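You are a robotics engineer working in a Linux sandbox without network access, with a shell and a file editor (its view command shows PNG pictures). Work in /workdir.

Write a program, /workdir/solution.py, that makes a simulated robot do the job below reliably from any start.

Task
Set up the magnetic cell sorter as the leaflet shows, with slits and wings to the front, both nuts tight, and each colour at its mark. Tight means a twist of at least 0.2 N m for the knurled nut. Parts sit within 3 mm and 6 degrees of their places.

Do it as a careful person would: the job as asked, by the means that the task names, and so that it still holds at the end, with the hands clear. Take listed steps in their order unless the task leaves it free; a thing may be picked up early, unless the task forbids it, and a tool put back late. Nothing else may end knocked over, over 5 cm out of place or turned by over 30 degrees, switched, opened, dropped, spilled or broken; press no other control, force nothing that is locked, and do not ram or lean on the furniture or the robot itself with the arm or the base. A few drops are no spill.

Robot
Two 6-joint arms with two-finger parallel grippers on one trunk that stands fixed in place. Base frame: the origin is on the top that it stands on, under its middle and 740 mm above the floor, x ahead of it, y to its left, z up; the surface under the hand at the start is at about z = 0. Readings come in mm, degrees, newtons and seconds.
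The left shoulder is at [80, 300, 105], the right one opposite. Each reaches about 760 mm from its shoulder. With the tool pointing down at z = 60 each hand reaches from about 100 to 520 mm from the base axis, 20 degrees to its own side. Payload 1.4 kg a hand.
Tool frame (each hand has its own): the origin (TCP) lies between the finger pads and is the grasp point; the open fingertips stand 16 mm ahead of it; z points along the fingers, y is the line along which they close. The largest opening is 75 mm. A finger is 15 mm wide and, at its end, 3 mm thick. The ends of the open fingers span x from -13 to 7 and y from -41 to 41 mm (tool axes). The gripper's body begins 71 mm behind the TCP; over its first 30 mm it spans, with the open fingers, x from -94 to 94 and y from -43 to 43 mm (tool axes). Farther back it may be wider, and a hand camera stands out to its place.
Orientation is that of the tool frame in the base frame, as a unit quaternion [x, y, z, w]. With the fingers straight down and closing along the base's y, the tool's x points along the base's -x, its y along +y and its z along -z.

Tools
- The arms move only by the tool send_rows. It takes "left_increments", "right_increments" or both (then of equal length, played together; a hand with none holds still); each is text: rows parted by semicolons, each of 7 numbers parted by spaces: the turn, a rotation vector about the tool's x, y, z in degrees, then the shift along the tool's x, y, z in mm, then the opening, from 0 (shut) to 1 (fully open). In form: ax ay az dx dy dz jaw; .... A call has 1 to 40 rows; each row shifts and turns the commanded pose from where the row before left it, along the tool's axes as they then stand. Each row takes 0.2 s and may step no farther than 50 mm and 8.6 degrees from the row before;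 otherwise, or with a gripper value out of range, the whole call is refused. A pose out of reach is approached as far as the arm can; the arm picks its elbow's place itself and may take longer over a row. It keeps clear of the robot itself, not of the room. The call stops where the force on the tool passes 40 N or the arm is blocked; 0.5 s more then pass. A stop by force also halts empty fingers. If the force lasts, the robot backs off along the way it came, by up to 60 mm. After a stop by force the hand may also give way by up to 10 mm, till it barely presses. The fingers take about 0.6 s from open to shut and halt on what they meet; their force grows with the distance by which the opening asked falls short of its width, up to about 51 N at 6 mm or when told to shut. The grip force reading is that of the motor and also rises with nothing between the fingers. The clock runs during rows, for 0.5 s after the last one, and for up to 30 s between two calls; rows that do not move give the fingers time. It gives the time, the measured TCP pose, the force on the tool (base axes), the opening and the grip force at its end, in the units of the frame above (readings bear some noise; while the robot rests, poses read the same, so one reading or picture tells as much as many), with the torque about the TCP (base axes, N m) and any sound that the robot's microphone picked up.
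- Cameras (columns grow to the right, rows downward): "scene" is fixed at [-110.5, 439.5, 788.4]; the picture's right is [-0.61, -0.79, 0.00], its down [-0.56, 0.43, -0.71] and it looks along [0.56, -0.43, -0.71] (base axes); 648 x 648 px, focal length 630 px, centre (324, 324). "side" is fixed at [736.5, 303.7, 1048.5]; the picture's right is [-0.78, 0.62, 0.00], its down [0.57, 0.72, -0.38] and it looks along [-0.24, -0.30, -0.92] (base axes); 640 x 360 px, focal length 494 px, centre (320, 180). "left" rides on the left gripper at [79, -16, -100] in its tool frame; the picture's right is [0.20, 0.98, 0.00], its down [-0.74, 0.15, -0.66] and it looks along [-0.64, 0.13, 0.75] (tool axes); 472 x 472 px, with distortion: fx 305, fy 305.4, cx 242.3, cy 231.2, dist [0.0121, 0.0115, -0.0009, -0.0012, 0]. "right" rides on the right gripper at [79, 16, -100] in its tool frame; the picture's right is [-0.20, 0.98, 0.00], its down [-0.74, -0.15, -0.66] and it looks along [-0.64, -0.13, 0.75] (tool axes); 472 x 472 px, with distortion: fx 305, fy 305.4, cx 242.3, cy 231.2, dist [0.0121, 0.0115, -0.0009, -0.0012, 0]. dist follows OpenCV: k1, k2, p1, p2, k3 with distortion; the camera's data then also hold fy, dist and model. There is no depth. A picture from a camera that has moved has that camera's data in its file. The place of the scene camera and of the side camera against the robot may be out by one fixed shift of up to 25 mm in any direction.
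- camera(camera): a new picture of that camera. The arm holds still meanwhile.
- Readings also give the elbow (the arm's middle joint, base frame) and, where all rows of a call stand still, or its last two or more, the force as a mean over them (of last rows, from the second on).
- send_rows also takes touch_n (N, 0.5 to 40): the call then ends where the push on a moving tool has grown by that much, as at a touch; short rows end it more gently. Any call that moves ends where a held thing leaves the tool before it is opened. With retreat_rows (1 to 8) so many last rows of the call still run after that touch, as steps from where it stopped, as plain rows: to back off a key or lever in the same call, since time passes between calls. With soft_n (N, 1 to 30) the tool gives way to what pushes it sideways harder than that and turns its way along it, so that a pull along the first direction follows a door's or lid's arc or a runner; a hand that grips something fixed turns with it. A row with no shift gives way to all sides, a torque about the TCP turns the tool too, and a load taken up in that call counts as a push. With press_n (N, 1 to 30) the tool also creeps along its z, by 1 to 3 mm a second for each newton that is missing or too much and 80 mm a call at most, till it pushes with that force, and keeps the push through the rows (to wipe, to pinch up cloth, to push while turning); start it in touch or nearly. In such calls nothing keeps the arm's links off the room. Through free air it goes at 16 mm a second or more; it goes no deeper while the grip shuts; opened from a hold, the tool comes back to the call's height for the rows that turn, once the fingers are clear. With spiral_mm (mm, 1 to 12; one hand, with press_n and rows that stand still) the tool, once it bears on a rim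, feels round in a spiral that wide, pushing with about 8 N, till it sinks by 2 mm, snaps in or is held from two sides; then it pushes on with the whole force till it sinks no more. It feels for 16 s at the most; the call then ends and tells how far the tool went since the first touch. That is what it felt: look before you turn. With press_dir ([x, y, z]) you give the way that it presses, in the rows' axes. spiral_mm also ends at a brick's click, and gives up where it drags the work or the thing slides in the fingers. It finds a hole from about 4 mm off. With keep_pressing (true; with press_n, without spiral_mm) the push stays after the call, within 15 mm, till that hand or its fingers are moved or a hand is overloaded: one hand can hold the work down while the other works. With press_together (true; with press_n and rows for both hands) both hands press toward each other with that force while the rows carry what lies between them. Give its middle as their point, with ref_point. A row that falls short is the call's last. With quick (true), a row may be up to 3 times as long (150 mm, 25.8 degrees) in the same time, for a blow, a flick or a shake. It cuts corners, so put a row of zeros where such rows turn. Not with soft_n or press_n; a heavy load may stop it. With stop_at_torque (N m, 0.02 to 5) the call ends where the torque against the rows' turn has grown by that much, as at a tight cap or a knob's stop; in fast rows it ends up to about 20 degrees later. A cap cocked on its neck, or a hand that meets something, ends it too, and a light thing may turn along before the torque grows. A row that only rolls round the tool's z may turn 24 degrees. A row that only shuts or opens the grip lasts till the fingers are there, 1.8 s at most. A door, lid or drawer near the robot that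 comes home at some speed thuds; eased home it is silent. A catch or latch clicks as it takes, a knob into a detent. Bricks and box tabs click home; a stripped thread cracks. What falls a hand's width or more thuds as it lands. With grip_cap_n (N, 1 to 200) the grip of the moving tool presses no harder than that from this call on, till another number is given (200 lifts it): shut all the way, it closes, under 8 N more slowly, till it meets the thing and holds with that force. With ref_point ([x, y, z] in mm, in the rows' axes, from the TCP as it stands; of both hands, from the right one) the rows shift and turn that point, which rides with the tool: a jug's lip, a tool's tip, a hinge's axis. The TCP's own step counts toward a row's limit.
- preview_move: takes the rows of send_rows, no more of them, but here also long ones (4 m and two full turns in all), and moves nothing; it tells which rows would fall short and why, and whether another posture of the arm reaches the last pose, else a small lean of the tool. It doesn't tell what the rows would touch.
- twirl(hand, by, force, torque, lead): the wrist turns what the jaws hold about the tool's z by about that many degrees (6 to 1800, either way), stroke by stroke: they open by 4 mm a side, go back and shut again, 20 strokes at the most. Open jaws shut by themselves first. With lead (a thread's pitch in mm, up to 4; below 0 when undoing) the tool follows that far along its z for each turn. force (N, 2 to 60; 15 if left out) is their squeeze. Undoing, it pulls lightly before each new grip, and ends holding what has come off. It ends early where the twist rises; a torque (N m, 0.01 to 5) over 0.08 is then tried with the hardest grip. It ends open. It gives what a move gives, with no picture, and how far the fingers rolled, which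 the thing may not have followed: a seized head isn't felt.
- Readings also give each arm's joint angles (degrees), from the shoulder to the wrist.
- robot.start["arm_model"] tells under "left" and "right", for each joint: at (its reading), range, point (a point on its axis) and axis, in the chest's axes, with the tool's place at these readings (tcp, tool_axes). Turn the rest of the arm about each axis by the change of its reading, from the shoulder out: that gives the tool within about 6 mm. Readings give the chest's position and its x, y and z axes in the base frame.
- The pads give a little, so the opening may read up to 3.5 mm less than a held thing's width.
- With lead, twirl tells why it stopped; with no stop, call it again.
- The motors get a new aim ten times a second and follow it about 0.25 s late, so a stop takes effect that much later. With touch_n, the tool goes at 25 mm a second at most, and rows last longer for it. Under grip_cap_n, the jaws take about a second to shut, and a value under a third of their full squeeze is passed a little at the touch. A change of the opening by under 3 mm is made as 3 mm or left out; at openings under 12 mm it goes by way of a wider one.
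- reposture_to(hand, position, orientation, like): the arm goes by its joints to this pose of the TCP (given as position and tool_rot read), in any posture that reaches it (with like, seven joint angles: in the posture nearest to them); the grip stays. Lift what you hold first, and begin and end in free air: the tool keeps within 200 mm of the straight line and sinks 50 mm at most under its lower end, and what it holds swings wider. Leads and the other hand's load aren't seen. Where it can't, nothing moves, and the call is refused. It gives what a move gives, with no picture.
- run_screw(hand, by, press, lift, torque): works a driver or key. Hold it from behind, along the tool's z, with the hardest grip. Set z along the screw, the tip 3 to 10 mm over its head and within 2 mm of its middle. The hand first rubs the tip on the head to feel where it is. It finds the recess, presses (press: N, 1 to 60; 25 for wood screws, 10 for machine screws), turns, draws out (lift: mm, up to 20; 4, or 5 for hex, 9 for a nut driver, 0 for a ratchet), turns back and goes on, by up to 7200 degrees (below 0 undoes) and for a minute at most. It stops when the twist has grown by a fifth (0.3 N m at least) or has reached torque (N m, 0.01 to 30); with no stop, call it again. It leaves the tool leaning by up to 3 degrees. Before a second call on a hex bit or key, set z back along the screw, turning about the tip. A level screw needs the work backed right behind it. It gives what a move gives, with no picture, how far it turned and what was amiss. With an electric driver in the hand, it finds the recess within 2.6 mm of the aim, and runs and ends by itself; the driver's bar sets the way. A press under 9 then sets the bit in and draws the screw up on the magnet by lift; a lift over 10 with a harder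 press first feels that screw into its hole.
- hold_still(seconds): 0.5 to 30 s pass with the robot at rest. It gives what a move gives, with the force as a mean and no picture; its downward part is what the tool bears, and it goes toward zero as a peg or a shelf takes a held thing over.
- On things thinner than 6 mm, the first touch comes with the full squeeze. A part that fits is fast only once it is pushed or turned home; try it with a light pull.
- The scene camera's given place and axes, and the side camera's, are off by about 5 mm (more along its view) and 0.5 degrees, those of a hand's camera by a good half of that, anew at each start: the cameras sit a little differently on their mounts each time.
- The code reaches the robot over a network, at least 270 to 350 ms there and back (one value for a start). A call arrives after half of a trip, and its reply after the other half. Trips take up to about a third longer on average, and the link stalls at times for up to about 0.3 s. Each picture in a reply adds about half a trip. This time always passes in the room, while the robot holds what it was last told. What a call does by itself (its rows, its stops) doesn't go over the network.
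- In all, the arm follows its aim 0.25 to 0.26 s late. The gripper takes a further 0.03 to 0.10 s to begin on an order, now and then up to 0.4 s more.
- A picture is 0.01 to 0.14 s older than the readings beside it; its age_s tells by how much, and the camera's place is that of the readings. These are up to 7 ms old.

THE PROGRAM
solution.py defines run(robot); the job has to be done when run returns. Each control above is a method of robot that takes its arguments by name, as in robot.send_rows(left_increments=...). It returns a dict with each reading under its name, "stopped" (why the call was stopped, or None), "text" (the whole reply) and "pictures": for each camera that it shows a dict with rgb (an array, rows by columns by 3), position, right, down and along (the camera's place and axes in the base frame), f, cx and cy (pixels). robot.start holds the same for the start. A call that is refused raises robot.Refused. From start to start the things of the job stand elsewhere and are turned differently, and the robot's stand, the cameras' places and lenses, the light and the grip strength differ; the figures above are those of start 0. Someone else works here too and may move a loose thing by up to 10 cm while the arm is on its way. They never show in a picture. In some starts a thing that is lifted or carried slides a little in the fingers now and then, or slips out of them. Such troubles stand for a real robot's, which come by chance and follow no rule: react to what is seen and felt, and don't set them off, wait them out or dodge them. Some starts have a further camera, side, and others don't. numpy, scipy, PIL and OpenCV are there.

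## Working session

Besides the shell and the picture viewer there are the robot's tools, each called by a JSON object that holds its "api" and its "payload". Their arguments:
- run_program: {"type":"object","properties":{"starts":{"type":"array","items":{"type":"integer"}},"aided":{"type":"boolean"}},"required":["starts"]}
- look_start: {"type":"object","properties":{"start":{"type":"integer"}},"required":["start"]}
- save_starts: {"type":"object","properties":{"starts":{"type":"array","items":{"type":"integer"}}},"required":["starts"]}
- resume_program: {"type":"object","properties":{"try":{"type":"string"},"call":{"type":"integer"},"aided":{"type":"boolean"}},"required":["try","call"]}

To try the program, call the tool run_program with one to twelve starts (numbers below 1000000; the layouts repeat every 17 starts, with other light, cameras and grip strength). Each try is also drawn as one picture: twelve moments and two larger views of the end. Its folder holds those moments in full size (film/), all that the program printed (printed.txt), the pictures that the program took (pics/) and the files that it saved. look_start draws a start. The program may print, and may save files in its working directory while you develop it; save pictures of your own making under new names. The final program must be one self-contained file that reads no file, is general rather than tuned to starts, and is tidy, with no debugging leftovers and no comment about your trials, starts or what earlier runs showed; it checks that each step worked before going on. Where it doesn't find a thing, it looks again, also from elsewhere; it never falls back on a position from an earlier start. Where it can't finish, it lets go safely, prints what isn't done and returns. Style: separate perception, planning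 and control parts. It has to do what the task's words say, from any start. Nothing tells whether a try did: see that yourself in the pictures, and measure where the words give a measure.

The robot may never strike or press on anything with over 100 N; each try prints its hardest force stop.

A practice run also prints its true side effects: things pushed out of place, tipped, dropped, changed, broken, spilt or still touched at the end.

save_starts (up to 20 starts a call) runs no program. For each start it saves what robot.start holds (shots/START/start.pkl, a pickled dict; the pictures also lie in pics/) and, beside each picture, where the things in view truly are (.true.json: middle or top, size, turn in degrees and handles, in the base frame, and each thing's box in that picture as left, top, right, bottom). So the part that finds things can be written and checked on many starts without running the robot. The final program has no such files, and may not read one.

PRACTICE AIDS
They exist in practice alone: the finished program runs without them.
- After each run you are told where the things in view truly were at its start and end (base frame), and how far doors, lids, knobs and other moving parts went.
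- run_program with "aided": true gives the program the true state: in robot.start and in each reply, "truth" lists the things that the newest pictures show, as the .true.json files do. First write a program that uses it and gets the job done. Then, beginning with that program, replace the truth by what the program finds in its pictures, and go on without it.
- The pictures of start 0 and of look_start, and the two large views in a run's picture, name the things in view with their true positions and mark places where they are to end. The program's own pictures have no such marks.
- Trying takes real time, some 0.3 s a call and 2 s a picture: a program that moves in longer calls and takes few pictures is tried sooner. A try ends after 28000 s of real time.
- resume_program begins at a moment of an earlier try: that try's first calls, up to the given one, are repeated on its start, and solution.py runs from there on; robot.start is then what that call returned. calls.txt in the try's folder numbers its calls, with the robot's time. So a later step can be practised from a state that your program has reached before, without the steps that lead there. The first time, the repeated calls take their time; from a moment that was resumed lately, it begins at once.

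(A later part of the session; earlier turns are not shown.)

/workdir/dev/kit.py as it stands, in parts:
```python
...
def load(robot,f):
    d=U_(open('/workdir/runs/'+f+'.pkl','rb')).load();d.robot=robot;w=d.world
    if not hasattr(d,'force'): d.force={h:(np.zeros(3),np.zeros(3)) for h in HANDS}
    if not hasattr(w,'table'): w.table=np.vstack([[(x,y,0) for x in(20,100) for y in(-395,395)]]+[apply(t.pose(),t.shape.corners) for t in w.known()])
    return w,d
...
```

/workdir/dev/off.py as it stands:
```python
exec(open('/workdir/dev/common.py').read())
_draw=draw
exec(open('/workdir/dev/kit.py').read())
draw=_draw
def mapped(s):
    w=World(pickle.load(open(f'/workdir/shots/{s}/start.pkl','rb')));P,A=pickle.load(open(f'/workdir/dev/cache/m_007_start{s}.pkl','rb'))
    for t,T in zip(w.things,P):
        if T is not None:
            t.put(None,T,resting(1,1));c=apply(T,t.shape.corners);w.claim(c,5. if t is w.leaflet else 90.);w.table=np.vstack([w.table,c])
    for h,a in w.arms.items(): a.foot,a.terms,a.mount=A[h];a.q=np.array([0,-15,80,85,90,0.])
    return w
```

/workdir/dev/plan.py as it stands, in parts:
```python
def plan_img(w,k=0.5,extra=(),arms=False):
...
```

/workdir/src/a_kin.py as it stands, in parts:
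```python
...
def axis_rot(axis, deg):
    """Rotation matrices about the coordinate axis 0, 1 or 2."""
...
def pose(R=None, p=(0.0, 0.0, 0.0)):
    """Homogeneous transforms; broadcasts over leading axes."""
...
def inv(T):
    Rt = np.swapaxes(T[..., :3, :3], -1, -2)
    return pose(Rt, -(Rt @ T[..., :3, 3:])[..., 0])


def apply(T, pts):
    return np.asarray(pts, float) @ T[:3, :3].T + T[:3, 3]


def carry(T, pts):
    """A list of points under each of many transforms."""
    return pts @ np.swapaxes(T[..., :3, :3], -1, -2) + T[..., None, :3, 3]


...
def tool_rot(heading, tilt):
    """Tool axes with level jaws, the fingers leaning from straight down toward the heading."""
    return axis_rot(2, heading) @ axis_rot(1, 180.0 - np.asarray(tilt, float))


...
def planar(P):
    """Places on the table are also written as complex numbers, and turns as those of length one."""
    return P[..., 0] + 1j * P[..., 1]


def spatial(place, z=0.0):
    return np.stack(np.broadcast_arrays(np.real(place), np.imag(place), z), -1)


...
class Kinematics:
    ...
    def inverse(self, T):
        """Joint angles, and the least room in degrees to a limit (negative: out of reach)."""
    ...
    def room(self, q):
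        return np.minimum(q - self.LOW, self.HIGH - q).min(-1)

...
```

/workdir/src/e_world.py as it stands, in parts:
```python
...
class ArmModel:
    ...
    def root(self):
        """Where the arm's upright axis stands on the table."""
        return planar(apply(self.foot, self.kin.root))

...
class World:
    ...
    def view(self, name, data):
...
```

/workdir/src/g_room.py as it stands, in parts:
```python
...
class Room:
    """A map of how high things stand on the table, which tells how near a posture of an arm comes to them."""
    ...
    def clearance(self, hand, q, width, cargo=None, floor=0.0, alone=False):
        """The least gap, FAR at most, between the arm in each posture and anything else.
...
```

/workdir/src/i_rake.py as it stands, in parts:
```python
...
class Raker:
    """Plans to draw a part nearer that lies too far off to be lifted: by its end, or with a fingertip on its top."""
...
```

```bash
cd /workdir; cat > /tmp/a.py <<'EOF'
exec(open('/workdir/dev/off.py').read())
for s,i in [(5,1),(7,0),(4,1),(0,1),(6,1)]:
    w=mapped(s);t=max(w.nuts,key=lambda n:n.pose()[0,3]);L=w.nuts+[w.bar,w.rack,w.stand];room=Room(w,L)
    print(s,t.pose()[:3,3],'nut in leaflet frame',apply(inv(w.leaflet.pose()),t.pose()[:3,3]))
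    for h,a in w.arms.items():
      for al in (0,8,16):
        S=np.array(list(product(np.arange(-50,41,5.),np.arange(36,72,2.),np.arange(-110,111,10.))));R=tool_rot(np.angle(planar(t.pose()[:3,3])-a.root(),deg=True)+S[:,0],S[:,1])@axis_rot(2,S[:,2])
        c=carry(pose(R),Raker.TIP);tip=c[np.arange(len(c)),c[...,2].argmin(1)]
        o=planar(t.pose()[:3,3])-a.root();o/=abs(o)
        T=pose(R,spatial(planar(t.pose()[:3,3])+al*o,16.)-tip);q,rm=a.kin.inverse(inv(a.foot)@T);ok=rm>0
        if ok.any():
            g=room.clearance(h,q[ok],0.,floor=7,alone=True);k=np.argsort(-g)[:3];print('  ',h,al,ok.sum(),(g>4).sum(),[(S[ok][j].tolist(),round(g[j],1)) for j in k])
EOF
OMP_NUM_THREADS=1 python /tmp/a.py; python - <<'EOF'
import pickle
s=pickle.load(open('/workdir/shots/5/start.pkl','rb'))
print(s['arm_model']['right'])
EOF
```

```text
5 [ 756.45 -140.45    0.7 ] nut in leaflet frame [ 37.95 -41.15  -1.83]
   right 0 2240 30 [([-30.0, 62.0, 30.0], np.float64(9.0)), ([-40.0, 66.0, 40.0], np.float64(9.0)), ([-35.0, 64.0, 40.0], np.float64(9.0))]
   right 8 1837 19 [([-50.0, 70.0, 70.0], np.float64(9.0)), ([-25.0, 62.0, 30.0], np.float64(9.0)), ([-35.0, 64.0, 40.0], np.float64(9.0))]
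   right 16 1466 7 [([-40.0, 68.0, 50.0], np.float64(9.0)), ([-45.0, 70.0, 60.0], np.float64(7.8)), ([-35.0, 68.0, 40.0], np.float64(7.1))]
7 [782.22 -60.17   0.5 ] nut in leaflet frame [ -10.37 -106.27   -2.91]
   right 0 387 26 [([-20.0, 70.0, 50.0], np.float64(15.1)), ([-25.0, 70.0, 50.0], np.float64(15.1)), ([-30.0, 70.0, 60.0], np.float64(14.7))]
   right 8 180 6 [([-30.0, 68.0, 90.0], np.float64(9.0)), ([-30.0, 70.0, 80.0], np.float64(9.0)), ([-30.0, 70.0, 90.0], np.float64(9.0))]
   right 16 51 0 [([-25.0, 70.0, 90.0], np.float64(4.0)), ([-20.0, 68.0, 90.0], np.float64(3.0)), ([-20.0, 70.0, 80.0], np.float64(1.6))]
4 [782.45 -89.77   0.09] nut in leaflet frame [ 20.68 -83.42  -1.84]
   right 0 621 93 [([-35.0, 64.0, 90.0], np.float64(19.1)), ([-25.0, 68.0, 50.0], np.float64(17.0)), ([-20.0, 58.0, 100.0], np.float64(17.0))]
   right 8 356 50 [([-30.0, 64.0, 90.0], np.float64(17.0)), ([-30.0, 66.0, 90.0], np.float64(16.1)), ([-30.0, 70.0, 60.0], np.float64(15.6))]
   right 16 171 16 [([-30.0, 68.0, 90.0], np.float64(13.0)), ([-30.0, 70.0, 80.0], np.float64(10.7)), ([-30.0, 70.0, 90.0], np.float64(10.0))]
0 [ 711.43 -122.08    0.5 ] nut in leaflet frame [ 78.03 -45.38  -2.31]
   left 0 97 36 [([-10.0, 68.0, 90.0], np.float64(13.0)), ([-15.0, 68.0, 90.0], np.float64(13.0)), ([-25.0, 68.0, 90.0], np.float64(13.0))]
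   left 8 6 1 [([-15.0, 70.0, 90.0], np.float64(8.0)), ([15.0, 70.0, -90.0], np.float64(3.0)), ([-15.0, 70.0, 110.0], np.float64(-13.2))]
   right 0 4496 263 [([-35.0, 54.0, 20.0], np.float64(20.0)), ([-40.0, 56.0, 20.0], np.float64(19.5)), ([-35.0, 56.0, 20.0], np.float64(19.2))]
   right 8 4079 219 [([-35.0, 56.0, 20.0], np.float64(19.5)), ([-30.0, 54.0, 20.0], np.float64(18.0)), ([-30.0, 56.0, 20.0], np.float64(17.5))]
   right 16 3653 189 [([-30.0, 56.0, 20.0], np.float64(19.5)), ([-35.0, 58.0, 30.0], np.float64(17.0)), ([-25.0, 56.0, 20.0], np.float64(17.0))]
6 [762.36 -88.26  -0.25] nut in leaflet frame [-31.61 -79.37  -3.23]
   right 0 1371 142 [([-40.0, 60.0, 90.0], np.float64(17.0)), ([-40.0, 62.0, 80.0], np.float64(17.0)), ([-40.0, 62.0, 90.0], np.float64(17.0))]
   right 8 1025 101 [([-35.0, 68.0, 50.0], np.float64(17.2)), ([-30.0, 66.0, 50.0], np.float64(17.0)), ([-25.0, 56.0, 100.0], np.float64(17.0))]
   right 16 672 59 [([-35.0, 64.0, 90.0], np.float64(17.0)), ([-25.0, 68.0, 50.0], np.float64(16.0)), ([-35.0, 66.0, 90.0], np.float64(15.9))]
{'at': [0.5, 26.13, 0.0, 73.39, 81.99, 89.21, -0.49], 'range': [[-148.0, 173.0], [-88.0, 118.0], [0.0, 0.0], [2.0, 175.0], [-88.0, 88.0], [2.0, 178.0], [-118.0, 118.0]], 'point': [[60.0, -300.0, -40.9], [80.0, -299.8, 0.0], [80.0, -299.8, 0.0], [196.2, -298.8, 237.1], [447.8, -296.6, 255.7], [485.3, -296.3, 180.7], [444.9, -296.1, 146.5]], 'axis': [[0.0, 0.0, 1.0], [-0.0088, 1.0, 0.0], [0.0, 0.0, 0.0], [-0.0088, 1.0, 0.0], [-0.0088, 1.0, 0.0], [-0.9996, -0.0088, 0.0263], [-0.0264, 0.0136, -0.9996]], 'slides': [False, False, False, False, False, False, False], 'tcp': [397.5, -295.1, 16.7], 'tool_axes': [[-0.9995, -0.0173, 0.0262], [-0.0169, 0.9998, 0.0141], [-0.0264, 0.0136, -0.9996]]}
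```

View /workdir/shots/5/pics/000_scene.png

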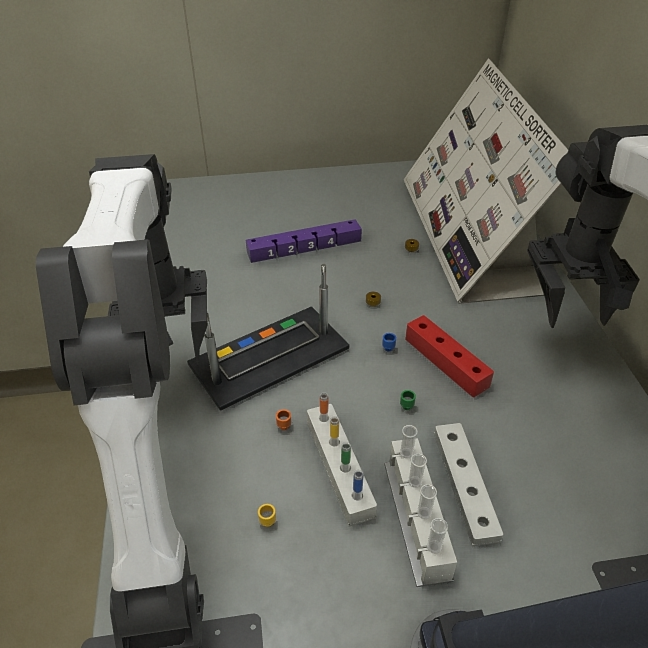

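```bash
cd /workdir; for i in 3 4 5 6 7 8 9 10; do echo "--- x$i"; cat dev/x$i.py; done; cat src/d_picture.py | grep -n "def \|class "
```

```text
--- x3
def run(robot):
    w,d=load(robot,'009_start13/s')
    t=w.rack;goal=w.stand.pose()@pose(p=(0,SEAT_Y,BASE_TOP))
    m=pick(d,t,goal,40,35);h=m.hand;tool,v=hover(d,t,m,goal,25);show(w,v,'rack')
    tryin(d,h,t,tool,8.5,-1.5,.8,.6)
    show(w,release(d,t,h,w.stand),'rack2');save(d,'rack')
    for i,t in enumerate(w.tubes):
        goal=w.rack.pose()@pose(p=(slot_x(i if abs(wrap(yaw_of(w.rack.local)))<90 else 3-i),0,4))
        m=pick(d,t,goal,45,50);h=m.hand;tool,v=hover(d,t,m,goal,42);show(w,v,'tube%d'%i)
        tryin(d,h,t,tool,34,3)
        v=release(d,t,h,w.stand)
    show(w,v,'tubes');save(d,'tubes')
    t=w.bar;goal=w.stand.pose()@pose(p=(0,POST_Y-BAR_HOLE_Y,POST_SHOULDER))
    m=pick(d,t,goal,40,60);h=m.hand;tool,v=hover(d,t,m,goal,55);show(w,v,'bar');save(d,'barhover')
    if tryin(d,h,t,tool,47.5,-1,.6,.4): show(w,release(d,t,h,w.stand),'bar2');save(d,'bar')
--- x4
def run(robot):
    w,d=load(robot,'012_start13/tubes');t=w.bar
    for k in range(3):
        goal=w.stand.pose()@pose(p=(0,POST_Y-BAR_HOLE_Y,POST_SHOULDER))
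        m=pick(d,t,goal,40,60);h=m.hand
        if m.final: break
        lay(d,t,m)
    tool,v=hover(d,t,m,goal,55);show(w,v,'bar');print(d.sag[h],d.miss(h,tool(55)));save(d,'barhover')
    if np.abs(d.miss(h,tool(55))).max()<4 and tryin(d,h,t,tool,47.5,-1,.6,.4): show(w,release(d,t,h,w.stand),'bar2');save(d,'bar')
--- x5
def run(robot):
    w,d=load(robot,'013_start13/bar');t=w.nuts[1];w.bar.put(w.stand,pose(p=(0,POST_Y-BAR_HOLE_Y,POST_SHOULDER)),(.3,.3,.1,.1,.1,.1))
    post=np.array([-POST_X,POST_Y,0]);goal=w.stand.pose()@pose(p=post+(0,0,POST_TOP))
    m=pick(d,t,goal,30,20);h=m.hand;a=w.arms[h];assert m.final
    at=lambda ang,z:w.stand.pose()@pose(axis_rot(2,ang),post+(0,0,z))@inv(t.local)
    hi,lo=arc(d,h,at,POST_TOP+8);print('arc',hi,lo,t.local)
    go(d,h,at(hi,POST_TOP+14),cargo(t));d.settle(h,at(hi,POST_TOP+12),across=2,height=2,tries=2);v,r=look(d,h);print(r);show(w,v,'n0')
    save(d,'nuthover');P=t.local[:3,3]
    d.line(h,[at(hi,POST_TOP+3)]);print(d.settle(h,at(hi,POST_TOP+3),P,.5,1.2,1.,8),d.miss(h,at(hi,POST_TOP+3),P));v,r=look(d,h);show(w,v,'n1')
    for z in(-2,-6):
        d.line(h,[at(hi,POST_TOP+z)],3.);print(z,d.miss(h,at(hi,POST_TOP),P),d.lag(h));st(d,h)
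    v,r=look(d,h);show(w,v,'n2');save(d,'nuton')
--- x6
def run(robot):
    w,d=load(robot,'014_start13/nuton');t=w.nuts[1];h='right';a=w.arms[h]
    for n in w.nuts: n.shape=nut_shape()
    post=np.array([-POST_X,POST_Y,0]);L=t.local.copy();P=L[:3,3]
    at=lambda ang,z:w.stand.pose()@pose(axis_rot(2,ang),post+(0,0,z))@inv(L)
    hi,lo=60,-66;zof=lambda:apply(inv(w.stand.pose())@a.pose(),P)-post
    z=zof()[2];print('z',zof())
    for k in range(8):
        d.force[h]=(np.array([0,0,-2.]),P)
        d.line(h,[at(x,z-1) for x in np.linspace(hi,lo,12)[1:]],30.);st(d,h,'turned');print('  z',zof(),d.miss(h,at(lo,z),P),d.lag(h))
        if k==0: save(d,'first');t.put(w.stand,pose(p=post+(0,0,zof()[2])),(.2,.2,1,.5,.5,.1))
        d.force[h]=(np.zeros(3),P);d.relax(h);d.jaws(h,38);t.loosen((0,0,1,0,0,0));v,r=look(d,h);print('  seen',r.get('nut'),untwist(t.local)-np.r_[post,0,0,0]);show(w,v,'s%d'%k)
        z=t.local[2,3];d.line(h,[at(x,z) for x in np.linspace(lo,hi,12)[1:]],42.);print('  back',d.miss(h,at(hi,z),P));d.jaws(h,0,25);st(d,h,'  shut');print('  z',zof())
    save(d,'eight')
--- x7
def run(robot):
    w,d=load(robot,'015_start13/eight');t=w.nuts[1];h='right';a=w.arms[h]
    L=load(None,'014_start13/nuton')[0].nuts[1].local
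    post=np.array([-POST_X,POST_Y,0]);P=L[:3,3]
    at=lambda ang,z:w.stand.pose()@pose(axis_rot(2,ang),post+(0,0,z))@inv(L)
    hi,lo=60,-66;zof=lambda:apply(inv(w.stand.pose())@a.pose(),P)-post
    z=t.local[2,3];n=0;cap=20
    for k in range(14):
        d.line(h,[at(x,z-.4) for x in np.linspace(hi,lo,12)[1:]],42.);r=d.reply;print(k,cap,'F',r[h+'_wrist_force'],'M',r[h+'_torque'],'miss',d.miss(h,at(lo,z),P),'lag',d.lag(h),r['stopped'],[l for l in r['text'].split('\n') if 'sound' in l or 'crack' in l])
        if r[h+'_torque'][2]>.2: n+=1;cap=[20,14,30,30][n]
        d.relax(h);d.jaws(h,38);t.loosen((0,0,1,0,0,0));v,r=look(d,h);print('  seen',r.get('nut'),round(t.local[2,3],2),round(yaw_of(w.stand.pose()),1))
        if n==3: break
        z=t.local[2,3];d.line(h,[at(x,z) for x in np.linspace(lo,hi,12)[1:]],42.);d.jaws(h,0,cap)
    d.line(h,[shifted(a.pose(),(0,0,25))]);save(d,'tight');show(w,v,'tight')
--- x8
def run(robot):
    w,d=load(robot,'016_start13/tight');t=w.nuts[1];h='right';a=w.arms[h]
    L=load(None,'014_start13/nuton')[0].nuts[1].local
    post=np.array([-POST_X,POST_Y,0]);P=L[:3,3];print('sag',d.sag[h],d.force[h])
    at=lambda ang,z:w.stand.pose()@pose(axis_rot(2,ang),post+(0,0,z))@inv(L)
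    hi,lo=60,-66;z=142.
    print(d.joints(h,np.array([at(x,z) for x in np.linspace(lo,hi,7)])))
    d.line(h,[at(lo,z)]);print('down',d.miss(h,at(lo,z),P),d.short)
    for k in range(3):
        d.line(h,[at(x,z) for x in np.linspace(lo,hi,12)[1:]],42.);print('back',d.miss(h,at(hi,z),P),'short',d.short,'lag',d.lag(h))
        d.line(h,[at(x,z) for x in np.linspace(hi,lo,12)[1:]],42.);print('fore',d.miss(h,at(lo,z),P),'short',d.short,'lag',d.lag(h))
    for k in range(2):
        d.line(h,[at(x,z) for x in np.linspace(lo,20,8)[1:]],42.);print(d.settle(h,at(20,z),P,1.,1.,2.),d.miss(h,at(20,z),P));d.jaws(h,0,200);st(d,h)
        for x in(16,12,8,4,0,-5,-10,-20):
            d.line(h,[at(x,z)],20.);r=d.reply;print(x,'F',r[h+'_wrist_force'],'M',r[h+'_torque'],'miss',d.miss(h,at(x,z),P),'lag',d.lag(h),r['stopped'] or '')
        d.relax(h);d.jaws(h,38);t.loosen((0,0,1,0,0,0));v,r=look(d,h);print('  seen',r.get('nut'),round(t.local[2,3],2),round(yaw_of(w.stand.pose()),1))
        d.line(h,[at(x,z) for x in np.linspace(-20,lo,5)[1:]],42.)
    d.line(h,[shifted(a.pose(),(0,0,25))]);save(d,'tight')
--- x9
def run(robot):
    w,d=load(robot,'017_start13/tight');t=w.columns[0];w.nuts[1].put(w.stand,pose(p=(-POST_X,POST_Y,142)),(.2,.2,.2,.1,.1,.1))
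    goal=w.stand.pose()@pose(p=(slot_x(1),SEAT_Y,142-44))
    m=pick(d,t,goal,52,52);h=m.hand;a=w.arms[h];assert m.final;print(t.local)
    tool,v=hover(d,t,m,goal,54);show(w,v,'c0');print(d.miss(h,tool(54)));save(d,'colhover')
    o=HANDS[h=='left'];b=w.arms[o];tip=t.pose()[:3,3]+(0,0,20);best=[]
    for hd in range(-120,60,10):
        for tl in(50,60,70,80):
            for D in(150,200):
                C=tool_rot(hd,tl)@b.mount[:3,:3];T=pose(C,tip-D*C[:,2])@inv(b.mount);q=d.joints(o,T)
                if b.kin.room(q)>5 and Room.clearance(R if best else (R:=Room(w)),o,q,75)>15: best.append((D-tl,hd,T))
    print(len(best));d.opening[o]=75
    if best: go(d,o,min(best,key=lambda r:r[0])[2]);v,r=look(d,o);show(w,v,'c1');print(r)
    print(tryin(d,h,t,tool,46,-1,.6,1.));v,r=look(d,h);show(w,v,'c2');v,r=look(d,o);show(w,v,'c3');save(d,'colin')
--- x10
def run(robot):
    w,d=load(robot,'018_start13/colin')
    for c in w.columns: c.shape=column_shape()
    park(d,'left');release(d,w.columns[0],'right',w.stand)
    for t,i in zip(w.columns[1:],(3,2,0)):
        goal=w.stand.pose()@pose(p=(slot_x(i),SEAT_Y,97))
        m=pick(d,t,goal,52,52);h=m.hand
        tool,v=hover(d,t,m,goal,54);print(tryin(d,h,t,tool,48,-1,.8,1.2));release(d,t,h,w.stand)
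    save(d,'cols')
    for t in w.strainers:
        goal=w.stand.pose()@pose(p=(slot_x(w.stand.shape.order.index(t.colour)),SEAT_Y,191-11.3))
        m=pick(d,t,goal,30,20);h=m.hand;print(m.final)
        tool,v=hover(d,t,m,goal,22);show(w,v,'h'+t.colour);print(tryin(d,h,t,tool,14,-1,.7,1.2));show(w,release(d,t,h,w.stand),'r'+t.colour)
    save(d,'all')
9:class Picture:
14:    def __init__(self, name, data):
30:    def project(self, X):
34:    def rays(self, uv):
38:    def sees(self, X, border=5):
42:    def sample(self, uv, image=None):
48:    def table_colour(self, T):
60:    def balance(self, grey):
64:    def mask(self, colour, least=0.3):
71:    def blobs(self, colour, least=0.3, area=6):
80:    def normals(self, X, along, out):
88:    def agreement(self, uv, n, tone, shifts):
98:    def edges(self, uv, n, tone, reach):
```

```bash
cd /workdir; grep -v "^ *seen\|hover {" runs/012_start13/printed.txt | cut -c1-200 | sed -n 1,28p; echo; cut -c1-170 runs/017_start13/printed.txt | tail -32
```

```text
rack right cost 9.6 q [ 69. -22. 142.  60.  89. -89.] [ 25.  10. 113.  59.  89.  31.]
refound [145.3  -95.53  -0.  ]
rack right cost 9.5 q [ 62.  -8. 132.  56.  89. -87.] [ 25.  10. 113.  59.  89.  32.]
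 miss [ 0.02  0.33  0.7   0.09 -0.13  0.16]
 shut t101 [ 202.23 -130.48   34.87] F [-0.9, -0.3, 2.7] M [-0.09, 0.05, -0.08] w 37.6 54.0
 grip shift [0.   0.67 0.  ] [-0.26  0.    0.05]
 up t103 [ 202.03 -131.51   71.36] F [-1.2, 0.1, -4.9] M [-0.03, -0.14, -0.01] w 37.6 53.9
 short [ 0.06 -0.67 -0.08  0.01 -0.07  0.06]
  try False [-0.22 -0.48 -2.36] -> [0.34 0.39 0.87] [-1.8, 0.1, 0.5]
  end [ 0.09  0.63 -1.17  0.15 -0.12 -0.03] [-0.1, 0.6, 2.1] [0.02, -0.13, -0.02]
 after True [ 0.35 -1.9  10.79  1.22 -0.21  0.25]
saved rack t 135.6
green tube right cost 5.1 q [-53.   3. 115.  62.  92.  -0.] [ 24.   9. 107.  65.  89.  30.]
 miss [-0.49  0.17  0.71  0.12 -0.29  0.42]
 shut t149 [ 199.66 -489.31   68.3 ] F [0.5, 0.4, 0.0] M [0.01, -0.03, -0.01] w 10.8 21.1
 grip shift [ 0.   -0.22  0.  ] [ 0.59  0.   -0.01]
 up t152 [ 200.75 -490.63  113.55] F [0.7, 0.5, -1.9] M [-0.04, -0.01, 0.04] w 10.8 21.0
 short [-0.1  -0.27  0.31  0.05  0.05 -0.05]
  try True [ 0.02  0.22 -0.93] -> [-0.36  0.35 -0.64] [-0.2, -0.3, 1.2]
  end [-0.72  0.36 -0.66  0.15 -0.15 -0.01] [0.6, -0.2, 1.4] [-0.04, 0.08, 0.05]
 after True [-60.08  -1.97  18.43   0.49  -0.25 165.29]
orange tube right cost 5.4 q [-48. -24. 136.  62.  94.  20.] [ 24.   9. 105.  58.  88.   0.]
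 miss [-0.12  0.72 -1.02  0.01 -0.06 -0.06]
 shut t182 [ 165.17 -407.9    68.2 ] F [0.5, -0.6, 0.5] M [0.01, 0.0, 0.0] w 11.2 21.6
 grip shift [ 0.   -0.38  0.  ] [ 0.3   0.   -0.04]
 up t185 [ 165.84 -407.95  113.71] F [-1.3, 0.2, -2.6] M [-0.02, -0.04, 0.04] w 11.2 22.1
 short [-0.18  0.06  0.11  0.03  0.03 -0.07]
  try True [-0.32 -0.26 -0.71] -> [ 0.35  0.79 -0.47] [-2.7, -0.6, 0.4]

 [ 30.34 -14.11 108.97  68.68  70.7  -44.33]
 [ 28.66  -9.27 104.72  76.81  65.35 -68.13]]
down [  -5.21   -2.67  -12.09   -0.27   -2.09 -126.11] [ 14.92  -2.71   5.07  -3.04  46.84 137.3 ]
back [-0.24 -3.48 -9.17 -0.98  1.17 -0.14] short [-0.19  0.7   1.33 -0.41  0.32 -0.32] lag [-0.44  1.35  0.78  0.11 -0.16 -0.72]
fore [-1.65  1.13 -8.23 -0.16  1.03 -0.34] short [-0.2   0.54  1.29 -0.75 -0.62  0.41] lag [ 0.05  1.19  0.74 -0.23 -0.14  0.81]
back [-0.29 -0.99 -8.09 -0.05  1.22  0.43] short [-0.36  0.75  1.22 -0.43 -0.62 -0.95] lag [-0.61  1.4   0.67  0.09 -1.1  -1.35]
fore [-1.27  0.31 -8.1  -0.04  1.35 -0.47] short [-0.65  0.62  1.15 -0.65 -0.97  0.12] lag [-0.4   1.27  0.6  -0.13 -0.49  0.52]
back [-0.13 -1.22 -8.09 -0.41  1.36  0.38] short [-0.23  1.04  0.93 -0.18 -0.36 -0.81] lag [-0.48  1.69  0.38  0.34 -0.84 -1.21]
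fore [-1.33  0.29 -8.11 -0.07  1.24 -0.46] short [-0.56  0.56  1.22 -0.69 -0.87  0.19] lag [-0.31  1.21  0.67 -0.17 -0.39  0.59]
False [-0.6  -0.96 -7.4   1.11 -0.62 -0.16]
 t809 [ 258.77 -154.12  169.2 ] F [-2.0, -3.5, 9.5] M [0.07, -0.05, -0.03] w 0.0 7.5
16 F [0.6, -1.3, 11.7] M [-0.01, 0.14, 0.12] miss [-0.83 -0.76 -7.52 -0.77  1.49  0.11] lag [-0.2   0.51  1.09 -0.44  0.12  0.09] 
12 F [-3.4, -4.6, 12.2] M [0.09, -0.07, 0.09] miss [-0.81 -0.62 -6.39 -0.37  1.14 -0.3 ] lag [ 0.02  1.27  1.36 -0.78  0.2   0.59] 
8 F [-2.6, -5.0, 13.3] M [0.04, 0.04, 0.08] miss [-0.36 -0.65 -6.89 -0.33  0.95 -0.2 ] lag [-0.01  1.19  1.59 -1.07  0.2   0.44] 
4 F [-1.1, -3.5, 15.3] M [-0.01, 0.16, 0.09] miss [-0.38 -0.71 -7.08 -0.3   1.01 -0.64] lag [-0.    1.17  1.58 -1.08  0.34  0.88] 
0 F [-1.0, -2.6, 14.7] M [-0.04, 0.1, 0.17] miss [-0.46 -0.64 -7.04 -0.36  0.86 -0.37] lag [ 0.09  1.09  1.68 -1.16  0.37  0.67] 
-5 F [-2.5, -3.2, 13.7] M [0.01, 0.05, 0.11] miss [-0.58 -0.69 -6.94 -0.12  1.08 -0.73] lag [-0.13  1.11  1.6  -1.06  0.13  0.93] 
-10 F [-2.8, -4.3, 10.5] M [0.1, -0.11, 0.14] miss [-0.81 -0.65 -6.82  0.1   1.32 -0.52] lag [-0.41  1.12  1.54 -0.99 -0.38  0.63] 
-20 F [-3.1, -4.1, 10.3] M [0.05, -0.02, 0.11] miss [-0.98 -0.44 -6.12 -0.28  1.35 -0.29] lag [-0.16  1.43  1.12  0.46 -0.16  0.53] 
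  seen True 141.45 -6.2
False [ 0.49 -0.6   1.84 -0.07  1.17  0.15]
 t841 [ 258.1  -155.4   159.44] F [2.1, 1.4, 0.8] M [-0.04, 0.16, -0.01] w 25.6 54.4
16 F [-1.8, -2.5, -0.3] M [-0.04, -0.2, 0.27] miss [-0.63  0.64  2.69  0.58  0.29 -2.06] lag [-0.19  0.39 -0.88  0.65  0.7   2.5 ] 
12 F [2.9, 0.3, 0.5] M [-0.07, -0.01, 0.34] miss [-0.61  0.55  2.44  0.66  0.21 -2.38] lag [ 0.11 -0.92 -0.54 -0.41  0.84  2.86] 
8 F [5.3, 0.4, 3.9] M [-0.01, 0.3, 0.42] miss [-1.05 -0.14  2.25  0.54  0.37 -1.78] lag [ 0.09 -0.85 -0.4  -0.12  0.57  2.15] 
4 F [4.4, 0.2, -1.1] M [0.01, 0.22, 0.33] miss [-1.44 -0.24  1.99  0.59  0.3  -2.33] lag [ 0.21 -1.05 -0.68  0.63  0.86  2.76] 
0 F [4.1, 0.3, 0.9] M [-0.22, 0.16, 0.39] miss [-1.85 -0.4   2.08  0.58  0.36 -2.81] lag [ 0.31 -1.03 -0.44  0.92  1.09  3.29] 
-5 F [3.7, -1.4, -1.9] M [0.1, 0.33, 0.57] miss [-2.09 -0.19  2.12  0.89  0.4  -2.86] lag [ 0.17 -1.13 -0.67  0.98  0.8   3.32] 
-10 F [4.5, 0.1, -0.9] M [-0.2, 0.19, 0.6] miss [-2.39 -0.32  2.23  0.83  0.54 -3.67] lag [ 0.3  -0.93 -0.92  1.33  1.17  4.19] 
-20 F [0.9, -4.3, 0.9] M [0.03, 0.07, 0.8] miss [-2.61 -0.26  2.73  1.48  0.3  -4.47] lag [ 0.13 -0.01 -0.66  1.3   1.02  5.06] 
  seen True 141.46 -6.2
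saved tight t 863.9
```

```bash
cd /workdir
cat src/d_picture.py | sed -n 9,70p; grep -h "left the tool\|slipp" -r runs/*/calls.txt runs/*/printed.txt | head -5; sed -n 1,12p runs/019_start13/calls.txt | cut -c1-200
```

```text
class Picture:
    """An undistorted, white-balanced picture with the camera's stated pose."""

    GREY = 150.0

    def __init__(self, name, data):
        self.name = name
        self.f = np.array([data["f"], data.get("fy", data["f"])], float)
        self.c = np.array([data["cx"], data["cy"]], float) - 0.5
        axes = np.stack([data["right"], data["down"], data["along"]], 1)
        self.stated = pose(Rot.from_matrix(axes).as_matrix(), data["position"])
        rgb = np.asarray(data["rgb"], np.float32)
        self.size = np.array(rgb.shape[1::-1])
        if data.get("dist") is not None:
            K = np.array([[self.f[0], 0, self.c[0]], [0, self.f[1], self.c[1]], [0, 0, 1]])
            maps = cv2.initUndistortRectifyMap(K, np.asarray(data["dist"], float), None, K,
                                               rgb.shape[1::-1], cv2.CV_32FC1)
            rgb = cv2.remap(rgb, *maps, cv2.INTER_CUBIC, borderMode=cv2.BORDER_REPLICATE)
        self.rgb = rgb
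        self._hsv = self._slopes = None

    def project(self, X):
        """Pixels of points given in the camera's frame."""
        return self.c + self.f * X[..., :2] / np.maximum(X[..., 2:], 1e-3)

    def rays(self, uv):
        n = (np.asarray(uv, float) - self.c) / self.f
        return np.concatenate([n, np.ones_like(n[..., :1])], -1)

    def sees(self, X, border=5):
        uv = self.project(X)
        return (X[..., 2] > 20) & (uv >= border).all(-1) & (uv <= self.size - 1 - border).all(-1)

    def sample(self, uv, image=None):
        """Colours at an array (rows, columns, 2) of pixels."""
        uv = np.asarray(uv, np.float32)
        return cv2.remap(self.rgb if image is None else image, uv[..., 0], uv[..., 1], cv2.INTER_LINEAR,
                         borderMode=cv2.BORDER_REPLICATE)

    def table_colour(self, T):
        """The colour of the bare table top, or None where too little of it shows."""
        grid = np.mgrid[60:800:8, -280:260:8, 0:1].reshape(3, -1).T
        X = apply(inv(T), grid)
        X = X[self.sees(X)]
        if len(X) < 60:
            return None
        rgb = self.sample(self.project(X)[None])[0]
        top = rgb.max(1)
        rgb = rgb[(top > 75) & (top < 240) & (rgb.min(1) > 0.62 * top)]
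        return np.median(rgb, 0) if len(rgb) > 40 else None

    def balance(self, grey):
        self.rgb = (self.rgb * (self.GREY / grey)).astype(np.float32)
        self._hsv = self._slopes = None

    def mask(self, colour, least=0.3):
        if self._hsv is None:
            self._hsv = cv2.cvtColor(cv2.GaussianBlur(np.maximum(self.rgb, 0), (0, 0), 0.6), cv2.COLOR_RGB2HSV)
        hue, sat, val = np.moveaxis(self._hsv, -1, 0)
        lo, hi = HUES[colour]
        return ((hue - lo) % 360 < hi - lo) & (sat > least) & (sat * val > 16)

10 20 F [0.5, -0.6, -2.5] M [-0.01, -0.12, -0.03] miss [-15.52 -10.59  -7.2   -0.26   4.38 -57.27] lag [-0.27 -0.13  0.25  0.13 -0.16 -0.21] stopped in row 11 (right hand): the held thing left the tool; the commanded pose is now the measured one []
1 2.5 s send_rows
2 3.6 s reposture_to
3 7.3 s send_rows
4 8.4 s reposture_to
5 8.8 s camera
6 9.4 s camera
7 13.5 s send_rows
8 13.9 s camera
9 16.4 s send_rows
10 16.8 s camera
11 19.5 s send_rows
12 19.9 s camera
```

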